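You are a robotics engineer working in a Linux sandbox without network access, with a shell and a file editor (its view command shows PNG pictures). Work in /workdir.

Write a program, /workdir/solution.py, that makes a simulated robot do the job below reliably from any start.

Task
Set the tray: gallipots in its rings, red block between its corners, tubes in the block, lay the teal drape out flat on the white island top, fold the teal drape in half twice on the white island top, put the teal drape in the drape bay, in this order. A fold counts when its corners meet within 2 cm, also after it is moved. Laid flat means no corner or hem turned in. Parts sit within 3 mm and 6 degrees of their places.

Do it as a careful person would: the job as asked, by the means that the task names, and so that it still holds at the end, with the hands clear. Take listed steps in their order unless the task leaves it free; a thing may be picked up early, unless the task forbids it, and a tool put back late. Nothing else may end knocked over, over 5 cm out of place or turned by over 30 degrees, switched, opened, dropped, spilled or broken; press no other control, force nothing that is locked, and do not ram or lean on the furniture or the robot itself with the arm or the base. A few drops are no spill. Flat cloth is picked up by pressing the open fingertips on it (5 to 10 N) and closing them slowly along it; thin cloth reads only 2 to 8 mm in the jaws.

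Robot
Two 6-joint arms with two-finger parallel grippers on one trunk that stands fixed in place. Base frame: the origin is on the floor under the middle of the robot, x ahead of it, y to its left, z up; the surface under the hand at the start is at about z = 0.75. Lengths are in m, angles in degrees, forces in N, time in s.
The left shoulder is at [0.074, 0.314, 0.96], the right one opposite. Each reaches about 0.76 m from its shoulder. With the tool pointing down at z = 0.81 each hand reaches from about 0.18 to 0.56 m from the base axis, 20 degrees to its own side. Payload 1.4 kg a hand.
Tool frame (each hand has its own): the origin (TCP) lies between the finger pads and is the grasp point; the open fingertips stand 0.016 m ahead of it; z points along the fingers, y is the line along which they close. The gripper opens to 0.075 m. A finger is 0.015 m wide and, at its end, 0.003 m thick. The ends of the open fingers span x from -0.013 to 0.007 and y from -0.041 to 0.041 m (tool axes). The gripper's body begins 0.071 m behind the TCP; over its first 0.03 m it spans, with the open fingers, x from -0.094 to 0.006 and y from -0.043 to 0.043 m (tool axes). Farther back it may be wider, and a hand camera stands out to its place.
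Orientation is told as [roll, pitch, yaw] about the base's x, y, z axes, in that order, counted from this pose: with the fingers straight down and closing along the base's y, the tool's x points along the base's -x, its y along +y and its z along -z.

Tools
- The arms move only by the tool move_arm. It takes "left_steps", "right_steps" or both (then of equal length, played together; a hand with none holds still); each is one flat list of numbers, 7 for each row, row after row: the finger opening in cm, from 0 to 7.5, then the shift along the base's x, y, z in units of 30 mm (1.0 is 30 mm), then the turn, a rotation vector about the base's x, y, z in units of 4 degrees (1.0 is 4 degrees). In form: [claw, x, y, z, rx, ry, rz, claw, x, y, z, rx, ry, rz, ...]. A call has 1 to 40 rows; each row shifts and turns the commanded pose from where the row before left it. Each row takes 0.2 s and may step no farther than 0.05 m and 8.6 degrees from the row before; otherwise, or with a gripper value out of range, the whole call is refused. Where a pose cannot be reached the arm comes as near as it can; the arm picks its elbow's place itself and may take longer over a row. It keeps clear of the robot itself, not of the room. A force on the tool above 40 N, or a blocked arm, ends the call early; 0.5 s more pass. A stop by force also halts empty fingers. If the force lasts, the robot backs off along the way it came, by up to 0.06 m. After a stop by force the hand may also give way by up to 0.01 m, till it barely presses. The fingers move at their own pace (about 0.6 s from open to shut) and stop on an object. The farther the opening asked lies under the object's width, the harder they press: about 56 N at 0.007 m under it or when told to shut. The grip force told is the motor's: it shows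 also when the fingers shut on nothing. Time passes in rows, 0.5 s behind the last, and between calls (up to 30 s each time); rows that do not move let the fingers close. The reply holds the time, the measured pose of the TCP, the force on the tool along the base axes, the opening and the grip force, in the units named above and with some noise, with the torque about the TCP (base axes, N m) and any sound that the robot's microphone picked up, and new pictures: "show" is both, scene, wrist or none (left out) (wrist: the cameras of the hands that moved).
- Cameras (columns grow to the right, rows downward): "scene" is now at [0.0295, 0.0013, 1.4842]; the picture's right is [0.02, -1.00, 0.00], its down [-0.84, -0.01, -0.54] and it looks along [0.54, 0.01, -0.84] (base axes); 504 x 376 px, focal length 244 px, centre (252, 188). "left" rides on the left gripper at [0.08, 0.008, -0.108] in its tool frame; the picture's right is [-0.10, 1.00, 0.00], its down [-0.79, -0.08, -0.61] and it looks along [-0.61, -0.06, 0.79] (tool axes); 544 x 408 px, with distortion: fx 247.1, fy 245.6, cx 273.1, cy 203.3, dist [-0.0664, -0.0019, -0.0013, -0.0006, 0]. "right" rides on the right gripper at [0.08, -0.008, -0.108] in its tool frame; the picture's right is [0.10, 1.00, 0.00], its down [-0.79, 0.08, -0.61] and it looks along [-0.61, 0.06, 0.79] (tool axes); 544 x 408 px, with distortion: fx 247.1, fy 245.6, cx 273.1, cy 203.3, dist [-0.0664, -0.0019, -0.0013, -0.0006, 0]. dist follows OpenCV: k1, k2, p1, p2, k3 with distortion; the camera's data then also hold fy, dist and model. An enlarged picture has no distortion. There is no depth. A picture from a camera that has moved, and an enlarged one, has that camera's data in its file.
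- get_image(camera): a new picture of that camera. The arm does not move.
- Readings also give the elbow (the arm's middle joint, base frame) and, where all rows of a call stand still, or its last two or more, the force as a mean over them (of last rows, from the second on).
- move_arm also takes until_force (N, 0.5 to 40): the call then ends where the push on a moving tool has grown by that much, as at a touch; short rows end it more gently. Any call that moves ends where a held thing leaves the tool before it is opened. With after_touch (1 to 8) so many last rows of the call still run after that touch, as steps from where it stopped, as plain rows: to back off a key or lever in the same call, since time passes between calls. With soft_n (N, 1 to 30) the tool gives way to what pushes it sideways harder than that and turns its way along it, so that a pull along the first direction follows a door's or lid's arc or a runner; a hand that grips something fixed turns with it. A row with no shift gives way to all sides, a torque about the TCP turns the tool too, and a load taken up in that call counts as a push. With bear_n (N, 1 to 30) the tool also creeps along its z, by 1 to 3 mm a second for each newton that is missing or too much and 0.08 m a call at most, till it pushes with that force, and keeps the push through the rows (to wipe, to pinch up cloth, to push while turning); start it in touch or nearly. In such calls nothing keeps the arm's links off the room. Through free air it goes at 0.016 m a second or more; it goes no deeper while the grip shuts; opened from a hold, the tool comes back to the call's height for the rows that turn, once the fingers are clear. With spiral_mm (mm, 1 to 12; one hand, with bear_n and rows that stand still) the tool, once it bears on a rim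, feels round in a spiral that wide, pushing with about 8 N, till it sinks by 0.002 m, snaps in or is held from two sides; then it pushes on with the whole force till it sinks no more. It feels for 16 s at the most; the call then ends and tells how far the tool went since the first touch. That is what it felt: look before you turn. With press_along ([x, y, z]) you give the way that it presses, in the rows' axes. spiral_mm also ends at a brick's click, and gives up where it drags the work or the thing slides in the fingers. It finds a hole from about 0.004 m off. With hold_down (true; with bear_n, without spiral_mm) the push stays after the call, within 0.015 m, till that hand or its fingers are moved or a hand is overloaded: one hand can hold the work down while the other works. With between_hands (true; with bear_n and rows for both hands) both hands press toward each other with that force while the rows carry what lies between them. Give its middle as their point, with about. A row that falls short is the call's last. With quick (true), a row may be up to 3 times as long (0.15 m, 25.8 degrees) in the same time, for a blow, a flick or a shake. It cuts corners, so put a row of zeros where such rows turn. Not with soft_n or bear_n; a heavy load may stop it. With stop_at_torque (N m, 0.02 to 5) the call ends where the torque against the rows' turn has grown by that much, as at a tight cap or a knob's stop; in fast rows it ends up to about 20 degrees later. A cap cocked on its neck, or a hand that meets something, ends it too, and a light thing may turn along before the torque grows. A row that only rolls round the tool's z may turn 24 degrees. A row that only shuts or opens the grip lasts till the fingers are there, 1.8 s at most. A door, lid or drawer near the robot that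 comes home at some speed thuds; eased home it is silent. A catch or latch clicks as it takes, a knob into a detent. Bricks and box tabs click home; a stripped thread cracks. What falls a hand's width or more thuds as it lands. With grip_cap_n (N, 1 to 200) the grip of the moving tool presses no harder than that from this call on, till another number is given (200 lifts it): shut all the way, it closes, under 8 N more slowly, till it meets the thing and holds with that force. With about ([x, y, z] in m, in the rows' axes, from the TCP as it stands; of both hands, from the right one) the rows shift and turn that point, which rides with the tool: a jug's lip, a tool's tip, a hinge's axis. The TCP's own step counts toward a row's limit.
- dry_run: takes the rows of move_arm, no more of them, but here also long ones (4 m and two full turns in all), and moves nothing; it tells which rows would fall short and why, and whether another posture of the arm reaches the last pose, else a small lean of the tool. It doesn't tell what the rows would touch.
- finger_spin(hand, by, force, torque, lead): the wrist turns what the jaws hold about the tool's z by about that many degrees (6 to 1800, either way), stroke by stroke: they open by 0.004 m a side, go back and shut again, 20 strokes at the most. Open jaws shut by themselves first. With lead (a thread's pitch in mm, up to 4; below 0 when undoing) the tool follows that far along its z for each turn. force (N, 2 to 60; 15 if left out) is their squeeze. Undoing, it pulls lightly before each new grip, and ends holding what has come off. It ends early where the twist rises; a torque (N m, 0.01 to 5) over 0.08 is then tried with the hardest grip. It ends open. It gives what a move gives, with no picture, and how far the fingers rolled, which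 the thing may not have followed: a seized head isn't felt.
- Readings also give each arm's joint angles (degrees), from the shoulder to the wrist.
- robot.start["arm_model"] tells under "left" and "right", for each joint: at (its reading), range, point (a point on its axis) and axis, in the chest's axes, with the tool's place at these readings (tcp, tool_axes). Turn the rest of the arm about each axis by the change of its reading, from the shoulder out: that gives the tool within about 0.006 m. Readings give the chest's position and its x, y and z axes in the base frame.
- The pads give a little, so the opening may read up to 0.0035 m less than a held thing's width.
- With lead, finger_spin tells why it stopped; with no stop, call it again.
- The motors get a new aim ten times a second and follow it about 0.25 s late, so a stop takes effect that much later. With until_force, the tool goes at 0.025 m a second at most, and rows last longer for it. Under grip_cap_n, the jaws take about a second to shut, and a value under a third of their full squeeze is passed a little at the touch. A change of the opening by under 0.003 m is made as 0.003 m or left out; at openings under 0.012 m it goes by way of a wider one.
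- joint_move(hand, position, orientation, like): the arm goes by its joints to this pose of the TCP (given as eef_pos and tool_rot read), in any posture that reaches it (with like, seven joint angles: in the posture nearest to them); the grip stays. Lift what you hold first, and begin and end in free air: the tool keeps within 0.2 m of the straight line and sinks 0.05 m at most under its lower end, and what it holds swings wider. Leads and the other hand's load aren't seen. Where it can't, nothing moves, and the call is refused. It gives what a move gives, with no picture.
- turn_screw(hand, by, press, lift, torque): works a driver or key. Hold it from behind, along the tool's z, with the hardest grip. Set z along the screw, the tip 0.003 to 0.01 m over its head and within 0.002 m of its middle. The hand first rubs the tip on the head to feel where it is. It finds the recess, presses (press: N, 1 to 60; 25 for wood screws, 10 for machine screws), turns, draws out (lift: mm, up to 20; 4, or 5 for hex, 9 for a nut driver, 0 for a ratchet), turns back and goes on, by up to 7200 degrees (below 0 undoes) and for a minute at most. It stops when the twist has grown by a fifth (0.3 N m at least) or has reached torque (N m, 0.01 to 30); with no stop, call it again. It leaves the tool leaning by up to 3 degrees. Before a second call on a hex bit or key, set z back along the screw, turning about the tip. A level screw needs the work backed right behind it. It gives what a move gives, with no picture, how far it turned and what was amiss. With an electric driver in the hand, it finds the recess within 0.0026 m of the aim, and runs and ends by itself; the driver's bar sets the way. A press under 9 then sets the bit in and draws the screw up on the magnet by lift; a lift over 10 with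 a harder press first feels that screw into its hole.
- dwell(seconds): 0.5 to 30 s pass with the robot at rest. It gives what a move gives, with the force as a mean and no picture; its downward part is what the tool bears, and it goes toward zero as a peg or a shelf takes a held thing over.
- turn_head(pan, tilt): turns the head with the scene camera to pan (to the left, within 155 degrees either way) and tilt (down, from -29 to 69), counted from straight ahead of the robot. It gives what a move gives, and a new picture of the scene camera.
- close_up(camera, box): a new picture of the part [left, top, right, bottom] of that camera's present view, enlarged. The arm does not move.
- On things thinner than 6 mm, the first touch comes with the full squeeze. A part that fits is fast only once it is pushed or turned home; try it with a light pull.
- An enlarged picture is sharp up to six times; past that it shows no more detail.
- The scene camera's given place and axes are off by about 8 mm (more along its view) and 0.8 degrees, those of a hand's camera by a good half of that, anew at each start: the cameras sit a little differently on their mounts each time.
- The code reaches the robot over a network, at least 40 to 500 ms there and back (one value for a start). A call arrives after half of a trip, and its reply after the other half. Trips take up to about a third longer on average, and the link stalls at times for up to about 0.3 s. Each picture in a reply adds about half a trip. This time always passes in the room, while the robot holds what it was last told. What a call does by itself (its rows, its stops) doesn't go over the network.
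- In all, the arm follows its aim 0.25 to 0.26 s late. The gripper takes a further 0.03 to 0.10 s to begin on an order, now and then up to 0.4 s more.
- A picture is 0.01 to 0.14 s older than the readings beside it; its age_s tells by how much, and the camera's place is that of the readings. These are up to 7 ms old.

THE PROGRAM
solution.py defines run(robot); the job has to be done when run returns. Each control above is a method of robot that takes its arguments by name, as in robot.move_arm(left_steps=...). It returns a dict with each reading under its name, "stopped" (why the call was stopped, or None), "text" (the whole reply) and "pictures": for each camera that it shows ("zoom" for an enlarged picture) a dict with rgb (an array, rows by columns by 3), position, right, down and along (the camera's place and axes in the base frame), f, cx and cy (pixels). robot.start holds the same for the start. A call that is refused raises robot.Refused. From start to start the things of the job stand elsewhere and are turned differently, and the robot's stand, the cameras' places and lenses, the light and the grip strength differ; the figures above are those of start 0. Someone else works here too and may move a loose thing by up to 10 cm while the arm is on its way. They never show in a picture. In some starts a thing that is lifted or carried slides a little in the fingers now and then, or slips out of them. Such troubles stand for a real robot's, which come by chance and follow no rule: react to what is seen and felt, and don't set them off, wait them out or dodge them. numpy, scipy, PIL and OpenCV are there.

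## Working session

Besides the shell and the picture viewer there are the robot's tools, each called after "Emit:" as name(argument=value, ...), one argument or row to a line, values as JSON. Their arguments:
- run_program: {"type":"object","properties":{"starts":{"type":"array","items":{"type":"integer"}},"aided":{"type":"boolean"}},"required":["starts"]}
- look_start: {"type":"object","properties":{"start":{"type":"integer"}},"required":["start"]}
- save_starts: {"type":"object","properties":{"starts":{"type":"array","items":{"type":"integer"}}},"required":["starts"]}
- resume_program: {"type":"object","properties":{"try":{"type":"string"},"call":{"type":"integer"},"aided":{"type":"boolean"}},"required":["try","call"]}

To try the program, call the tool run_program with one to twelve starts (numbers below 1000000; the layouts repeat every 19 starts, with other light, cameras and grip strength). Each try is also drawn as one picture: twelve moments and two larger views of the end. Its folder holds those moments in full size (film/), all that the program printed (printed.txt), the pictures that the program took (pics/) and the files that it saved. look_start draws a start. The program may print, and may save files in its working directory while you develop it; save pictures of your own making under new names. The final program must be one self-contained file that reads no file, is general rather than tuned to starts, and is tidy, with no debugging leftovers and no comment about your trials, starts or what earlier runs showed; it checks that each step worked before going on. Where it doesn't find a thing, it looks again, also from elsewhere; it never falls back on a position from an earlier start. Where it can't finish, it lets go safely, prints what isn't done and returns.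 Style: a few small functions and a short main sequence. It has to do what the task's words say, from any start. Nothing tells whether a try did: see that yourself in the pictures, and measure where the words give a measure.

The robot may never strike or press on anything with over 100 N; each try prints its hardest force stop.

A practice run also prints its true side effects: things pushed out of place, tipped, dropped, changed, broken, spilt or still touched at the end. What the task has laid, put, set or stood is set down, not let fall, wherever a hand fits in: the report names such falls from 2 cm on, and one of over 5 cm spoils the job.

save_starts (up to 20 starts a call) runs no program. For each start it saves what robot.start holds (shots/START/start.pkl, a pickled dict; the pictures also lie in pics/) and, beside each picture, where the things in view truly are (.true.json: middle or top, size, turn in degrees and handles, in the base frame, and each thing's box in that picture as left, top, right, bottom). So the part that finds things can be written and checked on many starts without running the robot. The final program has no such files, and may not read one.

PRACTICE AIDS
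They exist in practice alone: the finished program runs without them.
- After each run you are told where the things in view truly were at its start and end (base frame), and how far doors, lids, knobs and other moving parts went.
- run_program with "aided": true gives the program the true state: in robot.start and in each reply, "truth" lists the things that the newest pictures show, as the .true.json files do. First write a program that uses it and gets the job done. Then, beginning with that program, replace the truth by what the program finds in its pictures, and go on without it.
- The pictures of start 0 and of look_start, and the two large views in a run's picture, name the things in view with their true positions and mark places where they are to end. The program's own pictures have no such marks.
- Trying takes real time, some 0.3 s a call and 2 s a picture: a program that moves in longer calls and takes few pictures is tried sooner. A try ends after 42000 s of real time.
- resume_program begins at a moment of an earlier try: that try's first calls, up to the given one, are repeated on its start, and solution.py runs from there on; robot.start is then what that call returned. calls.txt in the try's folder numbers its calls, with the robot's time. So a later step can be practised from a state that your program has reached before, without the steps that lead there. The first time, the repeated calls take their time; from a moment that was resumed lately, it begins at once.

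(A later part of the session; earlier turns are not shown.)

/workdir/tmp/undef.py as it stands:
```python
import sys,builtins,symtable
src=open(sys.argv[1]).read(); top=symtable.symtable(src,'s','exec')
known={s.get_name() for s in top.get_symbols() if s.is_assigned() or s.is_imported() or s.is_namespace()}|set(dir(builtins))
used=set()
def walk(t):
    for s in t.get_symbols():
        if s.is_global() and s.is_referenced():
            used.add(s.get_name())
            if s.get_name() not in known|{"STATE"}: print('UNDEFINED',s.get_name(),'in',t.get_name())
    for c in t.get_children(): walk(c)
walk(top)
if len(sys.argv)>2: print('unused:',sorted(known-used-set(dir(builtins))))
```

```bash
cd /workdir && wc -l dev/p*.py solution.py && cat f.sh && cat dev/p5*.py
```

```text
   486 dev/p1_base.py
   257 dev/p2_calib.py
   595 dev/p3_parts.py
   119 dev/p4_drape_sight.py
   641 dev/p5_drape.py
    53 dev/p6_main.py
  2093 solution.py
  4244 total
#!/bin/bash
# final build: parts without the development hooks
cd /workdir; python3 - <<'PY'
import re,glob
s=''.join(open(f).read() for f in sorted(glob.glob('dev/p[0-9]_*.py')))
s=re.sub(r'^ *log\(.*\n','',s,flags=re.M)
s=re.sub(r"\bV\('\w+', ((?:[^()]|\([^()]*\))*)\)",r'\1',s)
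s=re.sub(r'\n{4,}','\n\n\n',s)
open('solution.py','w').write(s)
PY
python3 -m py_compile solution.py && python3 tmp/undef.py solution.py x; wc solution.py


# ---------------------------------------------------------------- holding the drape by a hem

EMPTY = 0.0008                 # shut jaws that read less hold no cloth
TWO_LAYERS = (0.00205, 0.0036)  # what they read on two flat layers
BITE, BESIDE = 0.0365, 0.008   # a hem is taken with one finger so far inside it and one so far beside it
LEANS, ROLLS = np.arange(-36, 73, 6), np.arange(-42, 91, 6)
LOW_TILTS = [(lean, roll) for lean in range(0, 49, 6) for roll in (54, 48, 42)]


class Hold:
    """A hand's place on a hem, so far along it from a corner; `inward` points across the hem into the cloth."""

    def __init__(self, arm, corner, along, reach, inward, yaw=-90, lean=0):
        self.arm, self.corner, self.along, self.reach, self.inward = arm, corner, along, reach, inward
        self.yaw, self.lean, self.roll = yaw, lean, 0
        self.hem = self.start = corner    # the place as sighted, and where the fingers shut
        self.taken = 0                    # how far inside the hem they hold

    @property
    def tip(self):
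        return placed(self.arm.pose, [0, 0, FINGER_END])

    def pose(self, tip, lean, roll):
        """The tool's pose, leaning along the hem and rolled inwards about it, with the fingertips there."""
        unrolled = hand_pose(tip, heading(self.inward) + self.yaw, lean)
        axes = turn(np.cross(self.inward, UP) * np.radians(roll)) @ unrolled[:3, :3]
        return frame(tip - axes @ [0, 0, FINGER_END], axes)

    def place(self, corner):
        """Where the fingertips belong when the corner lies there."""
        return level(corner + (self.along + self.inward) * self.reach, TOP)

    def sight(self, view, doubt):
        """Finds the corner, and the hand's place on the hem, in a picture; tells whether both show."""
        points = teal_outline(view)
        corner = sight_corner(points, self.corner, self.along, self.inward, doubt) if self.reach else self.corner
        hem = None if corner is None else sight_hem(points, corner + self.along * self.reach, self.inward)
        if hem is not None:
            self.corner, self.hem = corner, level(hem, TOP)
        return hem is not None

    def ease(self, tips, roll, other, rolls=ROLLS, force=0):
        """The lean and roll nearest to the wanted ones that reach these places at ease beside the other arm."""
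        best = (np.inf, None)
        for cost, *tilt in sorted((1.5 * abs(a - self.lean) + abs(b - roll), a, b) for a in LEANS for b in rolls):
            if cost >= best[0]:
                break
            for tip in tips:
                cost += self.arm.strain(self.pose(tip, *tilt), other, force) / len(tips) if cost < best[0] else 0
            best = min(best, (cost, tilt), key=lambda option: option[0])
        if best[1] is None:
            raise Failed(f"the drape is out of the {self.arm.side} arm's reach")
        return best[1]


def look_at_hem(rig, hold, tilt):
    """Brings the hand over its place on the hem, and returns a picture that shows the corner."""
    arm = hold.arm
    for back, doubt in ((0.07, 0.04), (0.15, 0.12), (0.07, 0.04), (0.11, 0.04), (0.15, 0.04)):
        tip = level(hold.corner + hold.along * hold.reach + hold.inward * 0.01, TOP)
        away = unit(UP * 0.4 - hold.pose(tip, *hold.ease([tip], tilt, NO_BALLS))[:3, 2])
        over = tip + away * back
        rig.travel({arm: hold.pose(over, *hold.ease([tip + UP * 0.01, over], tilt, rig.hull_beside(arm)))})
        view = rig.look(arm)
        if hold.sight(view, doubt) and doubt < 0.05:
            return view
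    raise Slipped("the drape's hem was not where it had been seen")


def scoop(rig, hold):
    """Presses one fingertip on the cloth, and sweeps the hem up against it with the other."""
    arm, force = hold.arm, 10
    for bite in BITE + np.array([0, 0.003, 0.006, 0.009]):
        arm.opening = opening = bite + BESIDE
        widths = np.r_[np.arange(opening, 0.0115, -0.005), 0]
        tilts = np.degrees(0.0006 / np.maximum(widths, 0.02))
        view, aim = look_at_hem(rig, hold, tilts[0]), bite + 0.0015
        for excess in np.arange(0.002, 0.009, 0.001):
            tip = hold.hem + hold.inward * (aim - opening / 2)
            tips = [tip, tip + hold.inward * opening / 2]
            lean, _ = hold.ease(tips, tilts[0], rig.hull_beside(arm), tilts[:1], force)
            lower = rig.press(arm, hold.pose(tip, lean, tilts[0]), force)
            view.refresh()
            hold.sight(view, 0.04)
            off = (hold.tip - hold.hem) @ hold.inward + opening / 2 - bite
            log('NOTE press', arm.side, round(lower, 4), 'lean', lean, 'off', round(off, 4), 'J3', round(np.degrees(arm.angles[2])))
            if abs(lower) < 0.004 and -0.0015 < off < excess:
                break
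            aim -= np.clip(off / 2, -0.002, 0.002) * (abs(lower) < 0.004)
        inner = level(hold.tip + hold.inward * opening / 2, TOP)
        poses = [hold.pose(inner - hold.inward * max(width, 0.003) / 2, lean, tilt)
                 for width, tilt in zip(widths, tilts)]
        if rig.play({arm: arm.aims(poses[1:], -force * UP)}, {arm: widths[1:]}):
            rig.grip([arm], 0)
        poses = [shifted(pose, UP * 0.012) for pose in poses]
        rig.move({arm: poses[-1:]}, speed=0.05, learn=False)
        hold.taken = (inner - hold.hem) @ hold.inward
        log('NOTE scoop', arm.side, arm.width, 'taken', round(hold.taken, 4), 'reach', round((inner - hold.corner) @ hold.along, 4))
        if arm.width > EMPTY:
            hold.reach, hold.start, hold.lean = (inner - hold.corner) @ hold.along, inner, lean
            return
        rig.play({arm: arm.aims(poses[::-1], np.zeros(3))}, {arm: widths[::-1]})
        rig.move({arm: [shifted(poses[0], UP * 0.04)]})
    raise Failed("the drape's hem could not be picked up")


def gather(rig, hold, slant):
    """Sets a fingertip on the table on either side of a corner, and shuts them on all its layers."""
    arm, force = hold.arm, 9
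    for hold.reach in hold.reach + np.array([0, 0.003, 0.006]):
        arm.opening, hold.lean = min(OPEN, 3 * hold.reach + 0.028), 6
        view, hold.lean = look_at_hem(rig, hold, 0), slant
        for _ in range(4):
            lean, _ = hold.ease([hold.place(hold.corner)], 0, rig.hull_beside(arm), [0], force)
            lower = rig.press(arm, hold.pose(hold.place(hold.corner), lean, 0), force)
            view.refresh()
            hold.sight(view, 0.04)
            if max(abs(lower), apart(hold.tip, hold.place(hold.corner))) < 0.004:
                break
        pose, hold.start = hold.pose(level(hold.tip, TOP), lean, 0), level(hold.tip, TOP)
        widths = np.r_[np.arange(arm.opening - 0.008, 0.0115, -0.008), 0]
        if rig.play({arm: arm.aims([pose] * len(widths), -force * UP)}, {arm: widths}):
            rig.grip([arm], 0)
        log('NOTE key gather', arm.side[0], arm.width, 'lean', lean, ((hold.tip - hold.corner) @ np.c_[hold.inward, hold.along] * 1000).round())
        taken = (hold.tip - hold.corner) @ (hold.inward + hold.along) / 2
        rig.move({arm: [shifted(pose, UP * 0.012)]}, speed=0.05, learn=False)
        if arm.width > EMPTY:
            hold.reach, hold.taken, hold.lean = taken, taken, lean
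            return
        rig.grip([arm], OPEN)
        rig.move({arm: [shifted(pose, UP * 0.05)]})
    raise Failed("the drape's corner could not be picked up")


def lower_finger(hold, tilt, along, inward, up, opening=OPEN):
    """The pose of the rolled hand that has its lower fingertip so far along, inwards and up from the corner."""
    across = hold.inward * np.cos(np.radians(tilt[1])) + UP * np.sin(np.radians(tilt[1]))
    tip = level(hold.corner, TOP + up) + hold.along * along + hold.inward * inward
    return hold.pose(tip + across * (opening / 2 + 0.003), *tilt)


def easiest_tilt(rig, hold, steps):
    """The least strain with which the lower finger takes these steps, and the lean and roll for it."""
    other = rig.hull_beside(hold.arm) - [0, 0, 0, 0.008]
    return min((max(hold.arm.strain(lower_finger(hold, tilt, *step), other) for step in steps)
                + 0.1 * abs(tilt[0] - 24) - tilt[1], tilt) for tilt in LOW_TILTS)


def face_corner(rig, hold, last_step):
    """Sets the lower finger on the top in front of the corner, and finds the corner from there."""
    arm, points, beside = hold.arm, survey_drape(rig), (0.01, -0.028)
    arm.opening, hold.corner = OPEN, points[(points @ (hold.along + hold.inward)).argmin()]
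    _, tilt = easiest_tilt(rig, hold, [(*beside, 0), last_step])
    log('PEEK', _N[0]); log('NOTE trace', arm.side[0], tilt, mm(hold.corner[:2]))
    rig.travel({arm: lower_finger(hold, tilt, *beside, 0.05)})
    rig.feel_top(arm, lower_finger(hold, tilt, *beside, 0), 4)
    seen = sight_corner(teal_outline(rig.look(arm)), hold.corner, hold.along, hold.inward, 0.05)
    hold.corner = hold.corner if seen is None else seen


def slip_under(rig, hold, holder, depth, space):
    """Slides the lower finger under the hem beside the hand that holds it up; tells whether cloth covers it now."""
    arm, (far, aside) = hold.arm, (holder.tip - hold.corner) @ np.c_[hold.along, hold.inward]
    stroke = np.array([(0, -0.042, 0.022), (0, -0.016, 0.018), (0, -0.011, 0.002), (-0.055, depth - 0.012, 0)])
    ways = []
    for along in far - space - np.array([0, 0.006, 0.015, 0.025, 0.035]):
        hem = (aside - holder.taken) * along / far
        steps, entry = stroke + (along, hem, 0), hold.corner + hold.along * along + hold.inward * hem
        strain, tilt = easiest_tilt(rig, hold, steps)
        ways.append((strain - 2000 * along, tilt, steps, level(entry, TOP + 0.008)))
    _, tilt, steps, guess = min(ways, key=lambda way: way[0])
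    hold.lean, hold.roll = tilt
    log('NOTE trace in', mm([far, aside, far - steps[0][0]]), tilt)
    if rig.move({arm: [shifted(arm.pose, UP * 0.015), lower_finger(hold, tilt, *steps[0])]}, 0.08):
        return False
    hem = sight_hem(teal_outline(rig.look(arm), guess[2]), guess, hold.inward, 0.04)
    log('PEEKB', _N[0]); log('NOTE key hem', None if hem is None else mm((hem - guess) @ hold.inward))
    poses = [shifted(lower_finger(hold, tilt, *step), 0 if hem is None else hem - guess) for step in steps]
    if rig.move({arm: poses[1:3]}, 0.06):
        return False
    log(TRUTH and log('PEEKS', rig.look(holder.arm).n) or None); log(TRUTH and log('PEEKD', rig.look(arm).n) or None)
    if rig.move({arm: poses[2:]}, 0.05, -0.6 * UP):
        return False
    view = rig.look(arm)
    log('PEEKE', _N[0])
    finger = [[(0, np.copysign(y, -arm.pose[2, 1]), 0.008) for y in np.linspace(0.035, 0.045, 11)]]
    return view.sample(teal_mask(view).astype(np.float32), placed(arm.pose, finger)).min() > 0.5


def raised(hold, height):
    """Where a hand holds its corner up so that the hem runs taut to the other corner."""
    return hold.start + (hold.inward + hold.along / 3) * height ** 2 / 0.2 + UP * height


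def run_to_corner(rig, hold, holder, steps):
    """Runs the lower finger along under the hem, slackens it and shuts the jaws; tells whether they hold two layers."""
    arm, (_, tilt) = hold.arm, easiest_tilt(rig, hold, [steps[0], steps[-1]])
    halfway = lower_finger(hold, np.mean([tilt, (hold.lean, hold.roll)], 0), 0.06, steps[0][1] + 0.006, 0.001)
    poses, (hold.lean, hold.roll) = [lower_finger(hold, tilt, *step) for step in steps], tilt
    if rig.move({arm: [halfway, poses[0]]}, speed=0.05, push=-1.5 * UP):
        return False
    log(TRUTH and log('PEEKC', rig.look(arm).n) or None)
    carry(rig, {holder: [holder.tip + holder.along * V('give', 0.01) - UP * V('sink', 0.008)]}, speed=0.05)
    if rig.play({arm: arm.aims(poses, np.zeros(3))}, {arm: [step[3] for step in steps]}):
        rig.grip([arm], 0)
    log('NOTE key traced', arm.side[0], arm.width); peek(rig, arm); pairs(rig, 't')
    return TWO_LAYERS[0] < arm.width < TWO_LAYERS[1]


def take_corner(rig, hold, holder, lift, space):
    """Takes a corner by its faces; the other hand holds the hem up so high, and so far from where the finger enters."""
    for height, depth in ((lift, 0.028), (lift + 0.004, 0.032)):
        steps = [(0.02, depth, 0.007 * (1 - width / OPEN), width) for width in (*np.arange(OPEN, 0.012, -0.01), 0)]
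        carry(rig, {holder: [raised(holder, height)]}, speed=0.08)
        face_corner(rig, hold, steps[-1])
        if slip_under(rig, hold, holder, depth, space) and run_to_corner(rig, hold, holder, steps):
            hold.reach, hold.taken, hold.start = 0.023, 0.014, level(hold.tip, TOP)
            return
        log('NOTE key missed')
        hold.arm.opening = max(hold.arm.opening, 0.02)
        way_out = np.array([[0, 0.005], [0.045, 0.01], [0.045, 0.07]]) @ [-hold.inward, UP]
        carry(rig, {hold: hold.tip + way_out}, speed=0.06)
        rest(rig, [hold.arm])
    raise Slipped("the drape's corner could not be taken between the fingers")


def carry(rig, ways, tilts=None, speed=0.12, push=(0, 0, 0)):
    """Takes the fingertips of each hold through its points, all in step; tilts holds yaw, lean and roll for each."""
    last, paths = {hold: hold.tip for hold in ways}, {hold.arm: [] for hold in ways}
    hulls = {arm: arm.hull(arm.angles + arm.offsets) for arm in rig.arms}
    for index, ends in enumerate(zip(*ways.values())):
        count = int(max(np.linalg.norm(end - last[hold]) for hold, end in zip(ways, ends)) / (0.6 * speed)) + 1
        for hold, tilt in zip(ways, np.broadcast_to(tilts[index], (2, 3)) if tilts else []):
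            hold.yaw, hold.lean, hold.roll = tilt
        for tips in np.linspace(list(last.values()), ends, count + 1)[1:]:
            for hold, tip in zip(ways, tips):
                arm, other = hold.arm, hulls[rig.other(hold.arm)]
                pose = hold.pose(tip, *hold.ease([tip], hold.roll, other))
                paths[arm].append(pose)
                hulls[arm] = arm.hull(arm.solve(pose)[0] + arm.offsets)
        last = dict(zip(ways, ends))
    stopped = rig.move(paths, speed=speed, push=push)
    if stopped or any(hold.arm.opening == 0 and hold.arm.width < EMPTY for hold in ways):
        raise Slipped("the drape slipped out of the fingers")


def settle_tips(rig, ends):
    for _ in range(2):
        off = {hold: [end] for hold, end in ends.items() if np.linalg.norm(end - hold.tip) > 0.0015}
        if off:
            carry(rig, off)
< truncated lines 274-389 >
... FLAT[0], [0.015, 0.025], 0.01)
        points = survey_drape(rig)
        log('PEEK', _N[0]); corners(); log('NOTE key blunt', np.array(blunt_corners(points)).astype(int))
        if has_size(points, FLAT, 0.013) and not any(blunt_corners(points)):
            return
    raise Failed("the drape would not lie flat")


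def far_corner(view, hold, guess, doubts):
    """The corner that lies across the cloth from this hold, as near to the guess as it shows; or None."""
    points = teal_outline(view)
    sightings = [sight_corner(points, guess, hold.along, -hold.inward, doubt) for doubt in doubts]
    return next((corner for corner in sightings if corner is not None), None)


def near_holds(rig, reach, yaw=-90):
    left, right, far_right, far_left = four_corners(survey_drape(rig))
    way = unit(far_left + far_right - left - right)
    across = np.cross(way, UP)
    return [Hold(*place, reach, way, yaw) for place in zip(rig.arms, (left, right), (across, -across))]


class Fold:
    """Two held corners on their way to the free ones; leads tell how far aside and short of these to let go."""

    def __init__(self, rig, holds, length, leads):
        self.rig, self.holds, self.leads, self.way = rig, holds, leads, holds[0].inward
        self.length, self.taken = length, np.mean([hold.taken for hold in holds])
        self.half = length / 2 - 0.018 - self.taken
        self.free, self.unseen, self.bias = {}, set(holds), np.zeros(3)

    def feel(self, tilts):
        """Touches the top with each hand, tilted as it is to land, to learn how high it then really is."""
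        path = np.array([[0, 0.035], [-0.005, 0.04], [-0.01, 0.04]]) @ [self.way, UP]
        carry(self.rig, {hold: hold.start + hold.along * 0.003 + path for hold in self.holds}, tilts)
        for hold in self.holds:
            pose = hold.arm.pose
            log(None); before = hold.arm.offsets
            self.rig.feel_top(hold.arm, shifted(pose, UP * (TOP + 0.006 - hold.tip[2]) - self.way * 0.01), 4)
            self.rig.move({hold.arm: [pose]}, speed=0.08, learn=False)
            log('NOTE key felt', hold.arm.side[0], mm(hold.arm.point[2] - hold.arm.true_tool(hold.arm.angles, hold.arm.told, before)[2, 3]))

    def draw_up(self, far, tilts):
        """Lifts the held corners till the free ones are drawn to this distance from the robot."""
        near = np.mean([hold.corner[0] for hold in self.holds])
        ahead, high = 0.25 - near - self.taken, self.length + 0.325 - self.taken - far
        rise = np.array([[0, 0.06], [ahead, self.half], [ahead, high], [ahead + 0.03, self.half]]) @ [self.way, UP]
        carry(self.rig, {hold: hold.start + hold.along * 0.003 + rise for hold in self.holds}, tilts)
        self.free = {hold: hold.corner + self.way * (far - near) for hold in self.holds}
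        self.look()

    def sight(self, hold, view, doubts=(0.06, 0.1)):
        """Looks for the corner on which this hold is to land; one that is still unseen is taken to move with it."""
        corner = far_corner(view, hold, self.free[hold], doubts)
        log(note_free(hold, corner, self.free))
        if corner is not None and view.pose[2, 3] > TOP + 0.085:
            self.unseen, shift = self.unseen - {hold}, corner - self.free[hold]
            for other in self.unseen | {hold}:
                self.free[other] = self.free[other] + shift

    def ends(self, height):
        return {hold: level(self.free[hold] + self.bias, TOP + height)
                + hold.along * (hold.reach + aside) - self.way * (hold.taken + short)
                for hold, (aside, short) in zip(self.holds, self.leads)}

    def close_in(self, stages, tilts=None):
        """Takes the hands through places so far short of their ends and so high."""
        path = np.array(stages) @ [-self.way, UP]
        carry(self.rig, {hold: end + path for hold, end in self.ends(0).items()}, tilts, 0.09)

    def look(self):
        for hold in self.holds[::-1]:
            self.sight(hold, self.rig.look(hold.arm))

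    def lay_over(self, *stages):
        for stage in stages:
            self.close_in([self.half * np.array(stage)])
            self.look()

    def landing_line(self):
        """Where, along the hem, the head sees that the right hand belongs for the side edges to meet; or None."""
        right, free = self.holds[1], self.free[self.holds[1]]
        view = self.rig.zoom(np.vstack([around(right.tip, 0.04), around(free, 0.05)]))
        log('PEEKG', _N[0])
        held, loose = teal_outline(view, right.tip[2]) - right.tip, teal_outline(view)
        loose = loose[(held @ self.way > 0.03) & (apart(loose, free) < 0.06)]
        edge = loose[apart(loose[:, None], loose + self.way * 0.012).min(1, initial=1) < 0.003]
        held = held[(np.abs(held @ self.way - 0.006) < 0.018) & (np.abs(held @ right.along) < 0.045)]
        if min(len(edge), len(held)) < 3:
            return None
        overhang = -held[(held @ right.along).argmin()] @ (right.along + 0.6 * self.way)
        log('NOTE mark', mm(np.median(edge, axis=0)[:2]), 'overhang', mm(overhang))
        return np.median(edge @ right.along) + overhang

    def descend(self, tilts):
        """Lays the held corners over till they are just above the free ones; the head has a share in the aim."""
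        right, lines = self.holds[1], []
        for short, high in ((0.68, 0.8), (0.54, 0.68), (0.35, 0.5)):
            self.lay_over((short, high))
            line = self.landing_line() if high > 0.6 else None
            lines += [] if line is None else [line]
            if lines:
                aside = np.mean(lines) - (self.ends(0)[right] - self.bias) @ right.along
                self.bias += right.along * (0.4 * aside - self.bias @ right.along)
        self.close_in([(0.022, 0.035), (0.006, 0.02)], tilts)
        self.close_in([(0, 0.018)])

    def shortfall(self):
        """How far the right hand, close above the free corner, still has to go ahead, as its camera sees from aside."""
        right = self.holds[1]
        view = self.rig.look(right.arm)
        eye, rays = view.origin - right.tip, teal_outline(view) - view.origin
        points = eye - rays * ((eye @ right.along + 0.02) / np.maximum(rays @ right.along, 1e-6))[:, None]
        ahead = points[points[:, 2] < 0.002] @ self.way
        return ahead.max() - 0.0285 if len(ahead) else np.inf

    def home_in(self, tilts):
        """Lands the held corners by sight, anew from above if the cloth slides away."""
        self.descend(tilts[1:])
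        for play in (0.0055, 0.006, 0.007, 0.009):
            short = self.shortfall()
            log('NOTE key home', mm(short), 'bias', mm(self.bias[:2]), 'off', mm(self.holds[1].tip - self.ends(0.018)[self.holds[1]]))
            if abs(short) < play:
                return
            self.close_in([(0.022, 0.035), (0.05, 0.075)], tilts[1::-1])
            self.bias += self.way * np.clip(0.7 * short, -0.012, 0.012) * np.isfinite(short)
            self.descend(tilts[1:])


def check_size(rig, sides, play, fault):
    if not has_size(survey_drape(rig), sides, play):
        raise Failed(fault)


def flip_hem(rig, spot, way, clear):
    """Pins the cloth with one fingertip, and opens the other one along it to push a turned hem over."""
    arm, force, widths = rig.left if spot[1] > -0.08 else rig.right, 7, np.linspace(0.015, OPEN, 13)
    hold, tilts = Hold(arm, spot, np.cross(way, UP), 0, way), np.degrees(clear / widths)
    lean, _ = hold.ease([spot, spot + way * 0.06], tilts[-1], rig.hull_beside(arm), tilts[-1:], force)
    poses = [hold.pose(level(spot, CLOTH) + way * width / 2, lean, tilt) for width, tilt in zip(widths, tilts)]
    arm.opening = widths[0]
    rig.travel({arm: shifted(poses[0], UP * 0.04)})
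    rig.feel_top(arm, poses[0], force)
    rig.play({arm: arm.aims(poses[1:], -force * UP)}, {arm: widths[1:]})
    log(TRUTH and log('PEEKL', rig.look(arm).n) or None)
    way_out = np.array([[0, 0.007], [0.02, 0.009], [0.02, 0.05]]) @ [way, UP]
    leave(rig, {hold: level(hold.tip, CLOTH) + way_out}, 0.05)


def unroll_hem(rig, margin, contrast):
    """Turns the hem of the folded drape's top layer out, wherever it has stayed turned back."""
    for share, clear in ((30, 0.0025), (85, 0.001), (50, 0.0003), (15, 0), (70, -0.0005), (30, -0.001), (None, None)):
        view, points = picture_drape(rig)
        corners = four_corners(points)
        lip, way = turned_hem(view, corners, margin, contrast), unit([-1, -1, 1, 1] @ corners)
        if not len(lip):
            return
        log('NOTE key lip', len(lip)); log('PEEK', _N[0]); pairs(None, 'key')
        if share:
            asides, backs = ((lip - corners[3]) @ np.c_[np.cross(way, UP), -way]).T
            aside = np.percentile(asides, share, method="nearest")
            back = np.percentile(backs[np.abs(asides - aside) < 0.02], 85) + 0.028
            spot = corners[3] + np.cross(way, UP) * np.clip(aside, 0.025, apart(*corners[2:]) - 0.025) - way * back
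            flip_hem(rig, spot, toward(max(0, heading(way))), clear)
    raise Failed("the drape's hem stays turned back")


def fold_once(rig, tray):
    holds = near_holds(rig, 0.015)
    for hold in holds[::-1]:
        scoop(rig, hold)
    fold = Fold(rig, holds, DRAPE[0], V('leads1', [(0.001, 0.013), (0.008, -0.001)]))
    fold.draw_up(max(0.46, tray[0, 3] + 0.145), [(-90, 0, 0)] * 4)
    fold.lay_over((0.5, 0.7), (0.27, 0.5))
    fold.close_in([(0.02, 0.047), (0, 0.027)], [[(-90, 30, roll), (-90, 0, roll)] for roll in (-18, -30)])
    let_go(rig, fold.ends(0.027))
    unroll_hem(rig, margin=0.014, contrast=0.1)
    check_size(rig, DRAPE / [2, 1], 0.025, "the corners of the first fold do not meet")


def left_bound(tray):
    """How far to the left the folded drape may swing, well clear of the tray and within both hands' reach."""
    return placed(tray, TRAY_RIM)[:, 1].min() / 3 - 0.035


def turn_strip(rig, tray):
    """Turns the folded drape to the right by a quarter, sliding it under the fingertips of both hands."""
    corners = four_corners(survey_drape(rig))
    turned = heading(max([[1, -1, -1, 1], [-1, -1, 1, 1]] @ corners, key=np.linalg.norm)) - 90
    knots = np.add(V('knots', [[0.42, -0.235, -30], [0.445, -0.215, -60], [0.455, -0.165, -94]]), [0, left_bound(tray), 0])
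    knots = np.vstack([[*corners.mean(0)[:2], turned], knots[[*(knots[:2, 2] < turned), True]]])
    path = np.vstack([knots[0], *(np.linspace(a, b, 4)[1:] for a, b in zip(knots, knots[1:]))])
    lefts, rights = np.swapaxes([placed(upright(level(place, CLOTH), place[2]), V('spots', [[-0.075, 0.075, 0], [0.01, -0.128, 0]]))
                                 for place in path], 0, 1)
    left = touch_cloth(rig, rig.left, lefts[0], 4, 0.004, V('left_yaw', -18), roll=V('left_roll', 24))
    right = touch_cloth(rig, rig.right, rights[0], 4, 0.004, V('turn_yaw', 75), lean=12)
    tilts = [[(left.yaw + angle * V('follow', 1.25), 0, V('left_roll', 24)), (right.yaw + angle, 12, 0)] for angle in path[1:, 2] - path[0, 2]]
    carry(rig, {left: lefts[1:], right: rights[1:]}, tilts, V('turn_speed', 0.08), -4 * UP)
    lift_fingers(rig, [left, right])
    rest(rig, rig.arms)


def make_room(rig, tray):
    """Slides the turned strip away, so that both hands fit in at its near end."""
    corners = four_corners(survey_drape(rig))
    shift = [min(0.43, tray[0, 3] + 0.11) - corners[:2, 0].min(), left_bound(tray) - 0.085 - corners[0, 1], 0]
    slide_cloth(rig, rig.right, corners.mean(0) - [0, 0.016, 0], shift)
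    rest(rig, [rig.right])
    draw_out(rig, rig.right, four_corners(survey_drape(rig))[:3], STRIP[1], [0.06, 0.045], 0.05)
    check_size(rig, STRIP, 0.04, "the first fold came apart as the drape was turned")


def take_end(rig):
    """Takes both corners at the near end of the strip by their faces: each hand holds the end up for the other."""
    holds = left, right = near_holds(rig, 0.012, -45)
    corners, right.yaw = [hold.corner for hold in holds], 90
    gather(rig, left, V('slant', 30))
    carry(rig, {left: [raised(left, height) for height in (0.02, 0.035, 0.046)]},
          [(-55, 42, 0), (-72, 48, 0), (-90, 60, -12)], 0.1)
    take_corner(rig, right, left, V('lift', 0.045), V('space', 0.026))
    carry(rig, {left: [raised(left, 0.035), raised(left, 0.012) - left.inward * 0.012],
                right: [raised(right, 0.025), raised(right, 0.04)]},
          [[(-70, 36, 0), (90, 36, 30)], [(-45, 30, 0), (90, 54, 0)]], 0.08)
    let_go(rig, {left: left.tip}, 0.05)
    log(pairs(rig, 'g'))
    left.yaw = -90
    take_corner(rig, left, right, 0.044, 0.042)
    left.reach = max(0.036, apart(*corners) - right.reach - apart(left.tip, right.tip) - 0.022)
    log('NOTE key reach', mm([left.reach, apart(*corners), apart(left.tip, right.tip)]))
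    for hold in holds:
        hold.corner = np.mean(corners, 0) - hold.along * STRIP[1] / 2
        hold.start = level(hold.corner + hold.along * hold.reach + hold.inward * right.reach, TOP)
    return holds


def fold_again(rig, tray):
    make_room(rig, tray)
    tilts = [[(-90, 24, roll), (90, 42, roll)] for roll in (24, 0, -24, -36)]
    fold = Fold(rig, take_end(rig), DRAPE[1], V('leads2', [(0.001, 0.043), (0.002, 0.011)]))
    fold.feel(tilts[:3])
    fold.draw_up(0.46, tilts[1:2] * 4)
    log(None); BOX[0] = fold.free[fold.holds[1]] + [[0.07, 0.25, 0], [-0.19, -0.08, 0]]
    fold.home_in(tilts[1:])
    let_go(rig, fold.ends(0.018), 0.04, [(0.02, 0.022), (0.035, 0.037)])
    log('PEEKZ', rig.zoom(BOX.pop()).n); BOX.append(None)
    unroll_hem(rig, margin=0.085, contrast=0.19)
    points = survey_drape(rig)
    if is_notched(points) or not has_size(points, DRAPE[::-1] / 2, 0.032):
        raise Failed("the corners of the second fold do not meet")


def stow(rig, tray):
    """Slides the packet beside the bay, and draws it over the rim by the corner where its creases meet."""
    corners = four_corners(survey_drape(rig))
    log(pairs(None, 'key p', FOUR))
    slide_cloth(rig, rig.right, corners.mean(0), level(placed(tray, BAY + [-0.01, -0.2, 0]), CLOTH) - corners[0])
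    rest(rig, [rig.right])
    hold = near_holds(rig, V('stow_reach', 0.014), -45)[0]
    log(pairs(None, 'key s', FOUR))
    gather(rig, hold, 42)
    log(pairs(rig, 'key h', FOUR))
    hold.inward = tray[:3, 0]
    path = placed(tray, BAY + [[0.035, -0.19, 0.04], [0.07, -0.125, 0.05], [0.045, -0.02, 0.04], [0.005, 0.058, 0.03],
                               [-0.073, V('bay_y', 0.094), 0.014]])
    carry(rig, {hold: path}, [(yaw, 24, 0) for yaw in (-58, -78, -74, -65, -54)], 0.08)
    log(pairs(rig, 'key c', FOUR))
    let_go(rig, {hold: path[-1]})
    points = placed(np.linalg.inv(tray), survey_drape(rig)) - BAY
    log('NOTE key bay', mm(points.min(0)[:2]), mm(points.max(0)[:2])); pairs(None, 'key b', FOUR)
    if np.abs(points[:, :2]).max() > BAY_HALF + 0.025:
        raise Failed("the drape does not lie within its bay")
    if is_notched(points):
        raise Failed("the drape's corners came apart as it was moved")
```

```bash
cd /workdir && cat dev/p4*.py dev/p6*.py
```

```text
# ---------------------------------------------------------------- seeing the drape

CLOTH = TOP + 0.002                 # height of the drape's hems
DRAPE = np.array([0.412, 0.353])    # its length and width
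FLAT = np.array([0.415, 0.353])     # the sides of its outline as it lies open
STRIP = np.array([0.362, 0.199])    # the same once it is folded and turned


def teal_mask(view):
    """The drape's pixels, with those that its sheen makes pale."""
    red, green, blue = colours(view)
    hue, strength = (blue < 1.12 * green) & (blue > red), (green - red - 4) / (green + red + 1)
    _, labels = cv2.connectedComponents((hue & (strength > 0.075)).astype(np.uint8))
    sure = np.bincount(labels[hue & (strength > 0.22)], minlength=labels.max() + 1)
    return (sure > np.maximum(20, 0.02 * np.bincount(labels.ravel())))[labels] & (labels > 0)


def teal_outline(view, z=CLOTH):
    """Points along the drape's outline, where it shows against something light."""
    mask = teal_mask(view)
    if mask.sum() < 100:
        return np.zeros((0, 3))
    pixels = outline(view, mask, view.rgb[..., 0])
    lightest = cv2.dilate(colours(view)[0], np.ones((17, 17)))[tuple(np.round(pixels).astype(int).T[::-1])]
    return view.on_level(pixels[lightest > 1.3 * np.median(view.rgb[..., 0][mask]) + 15], z)


def picture_drape(rig):
    """An enlarged picture of the drape from the head, and the drape's outline in it."""
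    for view in head_views(rig):
        patches = [view.on_level(pixels_of(blob), CLOTH) for blob in blobs(teal_mask(view), 300)]
        patch = next((patch for patch in patches if np.linalg.norm(patch.mean(0)[:2]) < 0.85), None)
        if patch is not None and view.shows(view.project(patch)).all():
            hull = cv2.convexHull(flat_points(patch))
            close = rig.zoom(np.vstack([patch + [0.03, 0.03, 0], patch - [0.03, 0.03, 0]]))
            points = teal_outline(close)
            points = points[[cv2.pointPolygonTest(hull, point, True) > -0.015 for point in flat_points(points)]]
            if len(points) > 100:
                return close, points
    raise Failed("the drape was not found")


def survey_drape(rig):
    return picture_drape(rig)[1]


def near_hem(points):
    """The left and right ends of the widest side that faces the robot and is about straight."""
    hull = cv2.approxPolyDP(cv2.convexHull(flat_points(points)), 0.005, True)[:, 0]
    hull = np.c_[hull, np.full(len(hull), CLOTH)]
    sides = [(a, b) for a in hull for b in hull
             if a[1] > b[1] and ((a - hull) @ np.cross(unit(a - b), UP)).max() < 0.022]
    return max(sides, key=lambda side: side[0][1] - side[1][1])


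def four_corners(points):
    """The corners of an outline: near left, near right, far right and far left."""
    yaw = wrapped(cv2.minAreaRect(flat_points(points))[2], 90)
    return np.array([points[(points @ toward(yaw + angle)).argmax()] for angle in (135, 225, 315, 45)])


def side_lengths(corners):
    return np.linalg.norm(corners - np.roll(corners, -1, axis=0), axis=1)


def sight_corner(points, guess, along, inward, doubt):
    """The corner of an outline, near the guess, from which its sides run these two ways; or None."""
    near = points[np.linalg.norm((points - guess)[:, :2], axis=1) < doubt + 0.015]
    if not len(near):
        return None
    tip = corner = near[(near @ (along + inward)).argmin()]
    for way, across in ((along, inward), (inward, along)):
        run, aside = (points - tip) @ way, (points - tip) @ across
        aside = aside[(np.abs(run - 0.02) < 0.011) & (np.abs(aside + 0.4 * run) < run)]
        if len(aside) < 3:
            return None
        corner = corner + across * np.median(aside)
    return corner if apart(corner, guess) < doubt else None


def sight_hem(points, guess, inward, doubt=0.03):
    """The point of an outline that lies straight in or out from the guess; or None."""
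    depth, aside = (points - guess) @ inward, (points - guess) @ np.cross(UP, inward)
    depth = depth[(np.abs(aside) < 0.025) & (np.abs(depth) < doubt)]
    return guess + inward * np.median(depth) if len(depth) >= 6 else None


def has_size(points, sides, play):
    """Whether an outline is a rectangle with these sides, ahead and across, so that nothing is turned in or out."""
    corners = four_corners(points)
    polygon = flat_points(corners)
    astray = np.percentile([abs(cv2.pointPolygonTest(polygon, point, True)) for point in flat_points(points)], 99)
    log('NOTE size', ((side_lengths(corners) - np.tile(sides[::-1], 2)) * 1000).round(), round(astray * 1000))
    return max(*np.abs(side_lengths(corners) - np.tile(sides[::-1], 2)), astray - 0.005) < play


def blunt_corners(points):
    """Tells for each corner whether its tip is turned in."""
    corners = four_corners(points)
    return [np.ptp(points[(points - corner) @ way < 0.006] @ np.cross(UP, way)) > 0.023
            for corner, way in zip(corners, unit(corners.mean(0) - corners))]


def is_notched(points):
    """Whether the outline has a notch at its far right, where all four corners should lie on one another."""
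    near = flat_points(points[apart(points, four_corners(points)[2]) < 0.05])
    return max(cv2.pointPolygonTest(cv2.convexHull(near), point, True) for point in near) > 0.009


def turned_hem(view, corners, margin, contrast):
    """Points where the folded drape's top layer has an edge well short of the far side, right of a margin."""
    back, side = unit([1, 1, -1, -1] @ corners), corners[2] - corners[3]
    far_side = corners[3] + np.outer(np.arange(margin, np.linalg.norm(side) - 0.014, 0.0012), unit(side))
    grid = far_side + np.arange(0.025, 0.095, 0.001)[:, None, None] * back
    shade = cv2.blur(np.log(view.sample(colours(view)[1], grid) + 10), (7, 1))
    edges = np.abs(shade[3:] - shade[:-3]) > contrast
    return grid[3:][edges & (edges.any(0).sum() > 20)]


# ---------------------------------------------------------------- the job

def set_down(rig):
    holding = [arm for arm in rig.arms if arm.opening == 0 and arm.width > EMPTY]
    if holding:
        ends = {arm: [shifted(arm.pose, UP * min(0, TOP + 0.028 - arm.point[2]))] for arm in holding}
        rig.move(ends, 0.06, until_force=15)
        rig.grip(holding, min(OPEN, holding[0].width + 0.04), 2)


def clear_hands(rig):
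    """Sets down whatever the hands hold, and takes them clear."""
    for step in (lambda: set_down(rig), lambda: withdraw(rig, rig.right), lambda: withdraw(rig, rig.left)):
        try:
            step()
        except (Failed, rig.robot.Refused):
            for arm in rig.arms:
                arm.aim = arm.angles


JOB = [("set the tray", set_tray),
       ("lay the drape out flat", lay_flat),
       ("fold the drape in half", fold_once),
       ("turn it for the second fold", turn_strip),
       ("fold it in half again", fold_again),
       ("put the drape in its bay", stow)]


def attempt(rig, tray, step):
    """Takes a step, and begins it anew with clear hands if something gets away."""
    for _ in range(2):
        try:
            return step(rig, tray)
        except Slipped:
            log('NOTE key RETRY', sys.exc_info()[1])
            clear_hands(rig)
    return step(rig, tray)


def run(robot):
    rig, to_do = Rig(robot), list(JOB)
    try:
        tray = get_bearings(rig)
        while to_do:
            attempt(rig, tray, to_do[0][1])
            log(stage(rig, tray, to_do[0][1].__name__))
            del to_do[0]
    except Exception as trouble:
        log(failed())
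        clear_hands(rig)
        print(f"Stopped because {trouble}. Not done: {', '.join(name for name, _ in to_do)}.")
```

```bash
cd /workdir && sed -n 232,378p dev/p5_drape.py
```

```text
    hulls = {arm: arm.hull(arm.angles + arm.offsets) for arm in rig.arms}
    for index, ends in enumerate(zip(*ways.values())):
        count = int(max(np.linalg.norm(end - last[hold]) for hold, end in zip(ways, ends)) / (0.6 * speed)) + 1
        for hold, tilt in zip(ways, np.broadcast_to(tilts[index], (2, 3)) if tilts else []):
            hold.yaw, hold.lean, hold.roll = tilt
        for tips in np.linspace(list(last.values()), ends, count + 1)[1:]:
            for hold, tip in zip(ways, tips):
                arm, other = hold.arm, hulls[rig.other(hold.arm)]
                pose = hold.pose(tip, *hold.ease([tip], hold.roll, other))
                paths[arm].append(pose)
                hulls[arm] = arm.hull(arm.solve(pose)[0] + arm.offsets)
        last = dict(zip(ways, ends))
    stopped = rig.move(paths, speed=speed, push=push)
    if stopped or any(hold.arm.opening == 0 and hold.arm.width < EMPTY for hold in ways):
        raise Slipped("the drape slipped out of the fingers")


def settle_tips(rig, ends):
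    for _ in range(2):
        off = {hold: [end] for hold, end in ends.items() if np.linalg.norm(end - hold.tip) > 0.0015}
        if off:
            carry(rig, off)


def let_go(rig, ends, opening=0.06, stroke=()):
    """Opens the fingers at these places just over the top, so that the hem unrolls, and withdraws with a stroke."""
    settle_tips(rig, ends)
    log(note_release(rig, ends))
    rig.grip([hold.arm for hold in ends], opening, round(opening / 0.02))
    way = np.array([*stroke, (0.03, 0.09)] if stroke else [(0, 0.06), (0, 0.11)])
    leave(rig, {hold: level(hold.tip, TOP) + way @ [hold.inward, UP] for hold in ends}, 0.06 if stroke else 0.12)


def leave(rig, ways, speed):
    """Takes empty hands to rest through these places, or straight up from where they are held up."""
    try:
        carry(rig, ways, speed=speed)
    except Failed:
        for hold in reversed(ways):
            withdraw(rig, hold.arm)
    else:
        rest(rig, [hold.arm for hold in ways])


def rest(rig, arms):
    for arm in arms[::-1]:
        rig.travel({arm: rest_pose(arm)})


# ---------------------------------------------------------------- sliding the drape under the fingertips

def touch_cloth(rig, arm, point, force, opening=0.012, yaw=None, lean=0, roll=0):
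    """Presses the fingertips on the cloth, rolled away from the shoulder by so much, and returns the hand's place."""
    tip, bearing = level(point, CLOTH), arm.bearing(point)
    hold = Hold(arm, tip, toward(bearing + 90), 0, toward(bearing), 0 if yaw is None else yaw - bearing, lean)
    pose = hold.pose(tip, *hold.ease([tip, tip + UP * 0.04], roll, rig.hull_beside(arm), [roll], force))
    arm.opening = opening
    rig.travel({arm: shifted(pose, UP * 0.04)})
    rig.feel_top(arm, pose, force)
    return hold


def lift_fingers(rig, holds):
    carry(rig, {hold: hold.tip + np.outer([0.012, 0.045], UP) for hold in holds}, speed=0.08)


def slide_cloth(rig, arm, point, shift):
    """Presses the fingertips on the cloth and slides it along."""
    hold = touch_cloth(rig, arm, point, 5)
    end, way = hold.tip + shift, unit(shift)
    for lead in (0, 1, 1):
        short = (end - hold.tip) @ way
        if short > 0.002:
            carry(rig, {hold: [end + way * short * lead]}, speed=0.04, push=5 * (0.5 * way - UP))
    lift_fingers(rig, [hold])


# ---------------------------------------------------------------- spreading, folding and stowing the drape

def within_reach(rig):
    """The ends of the drape's near hem, after they have been pushed clear of the robot."""
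    for _ in range(3):
        left, right = near_hem(survey_drape(rig))
        across = unit(left - right)
        ends = [(rig.left, left, -across), (rig.right, right, across)]
        close = [(arm, end, along) for arm, end, along in ends if end[0] < 0.258]
        for arm, end, along in close:
            slide_cloth(rig, arm, end + np.cross(across, UP) * 0.05 + along * 0.05, toward(0) * (0.28 - end[0]))
            rest(rig, [arm])
        if not close:
            return left, right
    raise Failed("the drape's hem lies too near the robot")


def spread(rig, tray):
    """Lifts the drape by its near hem till it hangs free, swings it out and lays it down towards the robot."""
    left, right = within_reach(rig)
    across = unit(left - right)
    inward = np.cross(across, UP)
    holds = [Hold(rig.left, left, -across, 0.015, inward), Hold(rig.right, right, across, 0.015, inward)]
    for hold in holds:
        scoop(rig, hold)
    high = DRAPE[0] - holds[0].taken + V('clear', 0.045)
    rise = np.array([[0.1, 0.17], [0.12, high]]) @ [inward, UP]
    carry(rig, {hold: hold.start + rise for hold in holds}, [(-90, 0, 20), (-90, 0, 60)])
    rim = placed(tray, TRAY_RIM).min(0)
    corner = level([max(0.262, rim[0] - 0.017), rim[1] - 0.037], TOP)
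    span, run = DRAPE[1] + 0.006 - holds[0].reach - holds[1].reach, 0.625 - corner[0]
    for hold in holds:
        hold.inward, hold.lean = toward(0), 0
    ends = {hold: corner + [hold.taken, -holds[0].reach - aside, 0] for hold, aside in zip(holds, (0, span))}
    carry(rig, {hold: [end + [run - 0.135, 0, high]] for hold, end in ends.items()}, [(-90, 0, 75)])
    rig.call("dwell", seconds=1.5)
    log(hang(rig))
    path = np.array([[run, 0, high], [run, 0, high - V('drop', 0.026)], [run, 0, high - 0.07], [run - 0.025, 0, run - 0.025],
                     [0.2, 0, 0.225], [0.04, 0, 0.07]])
    tilts = [(-90, 0, roll) for roll in (75, 75, 75, 70, 45, 36)]
    carry(rig, {hold: end + path for hold, end in ends.items()}, tilts, speed=0.23)
    ends = {hold: end + [0.006, 0, 0.028] for hold, end in ends.items()}
    carry(rig, {hold: [end] for hold, end in ends.items()}, speed=0.08)
    let_go(rig, ends)


def draw_out(rig, arm, corners, length, inset, farthest):
    """Draws the second of three corners away from the first if a ridge keeps their side short of its length."""
    inwards, short = unit(corners[::2] - corners[1]), length - apart(*corners[:2])
    if short > 0.012:
        log('NOTE key draw', arm.side[0], mm(short))
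        slide_cloth(rig, arm, corners[1] + inset @ inwards, -inwards[0] * min(short - 0.004, farthest))
        rest(rig, [arm])


def lay_flat(rig, tray):
    for _ in range(4):
        spread(rig, tray)
        ends = four_corners(survey_drape(rig))
        for arm, order in zip(rig.arms, ([3, 0, 1], [2, 1, 0])):
            draw_out(rig, arm, ends[order], FLAT[0], [0.015, 0.025], 0.01)
        points = survey_drape(rig)
        log('PEEK', _N[0]); corners(); log('NOTE key blunt', np.array(blunt_corners(points)).astype(int))
        if has_size(points, FLAT, 0.013) and not any(blunt_corners(points)):
            return
    raise Failed("the drape would not lie flat")


def far_corner(view, hold, guess, doubts):
    """The corner that lies across the cloth from this hold, as near to the guess as it shows; or None."""
```

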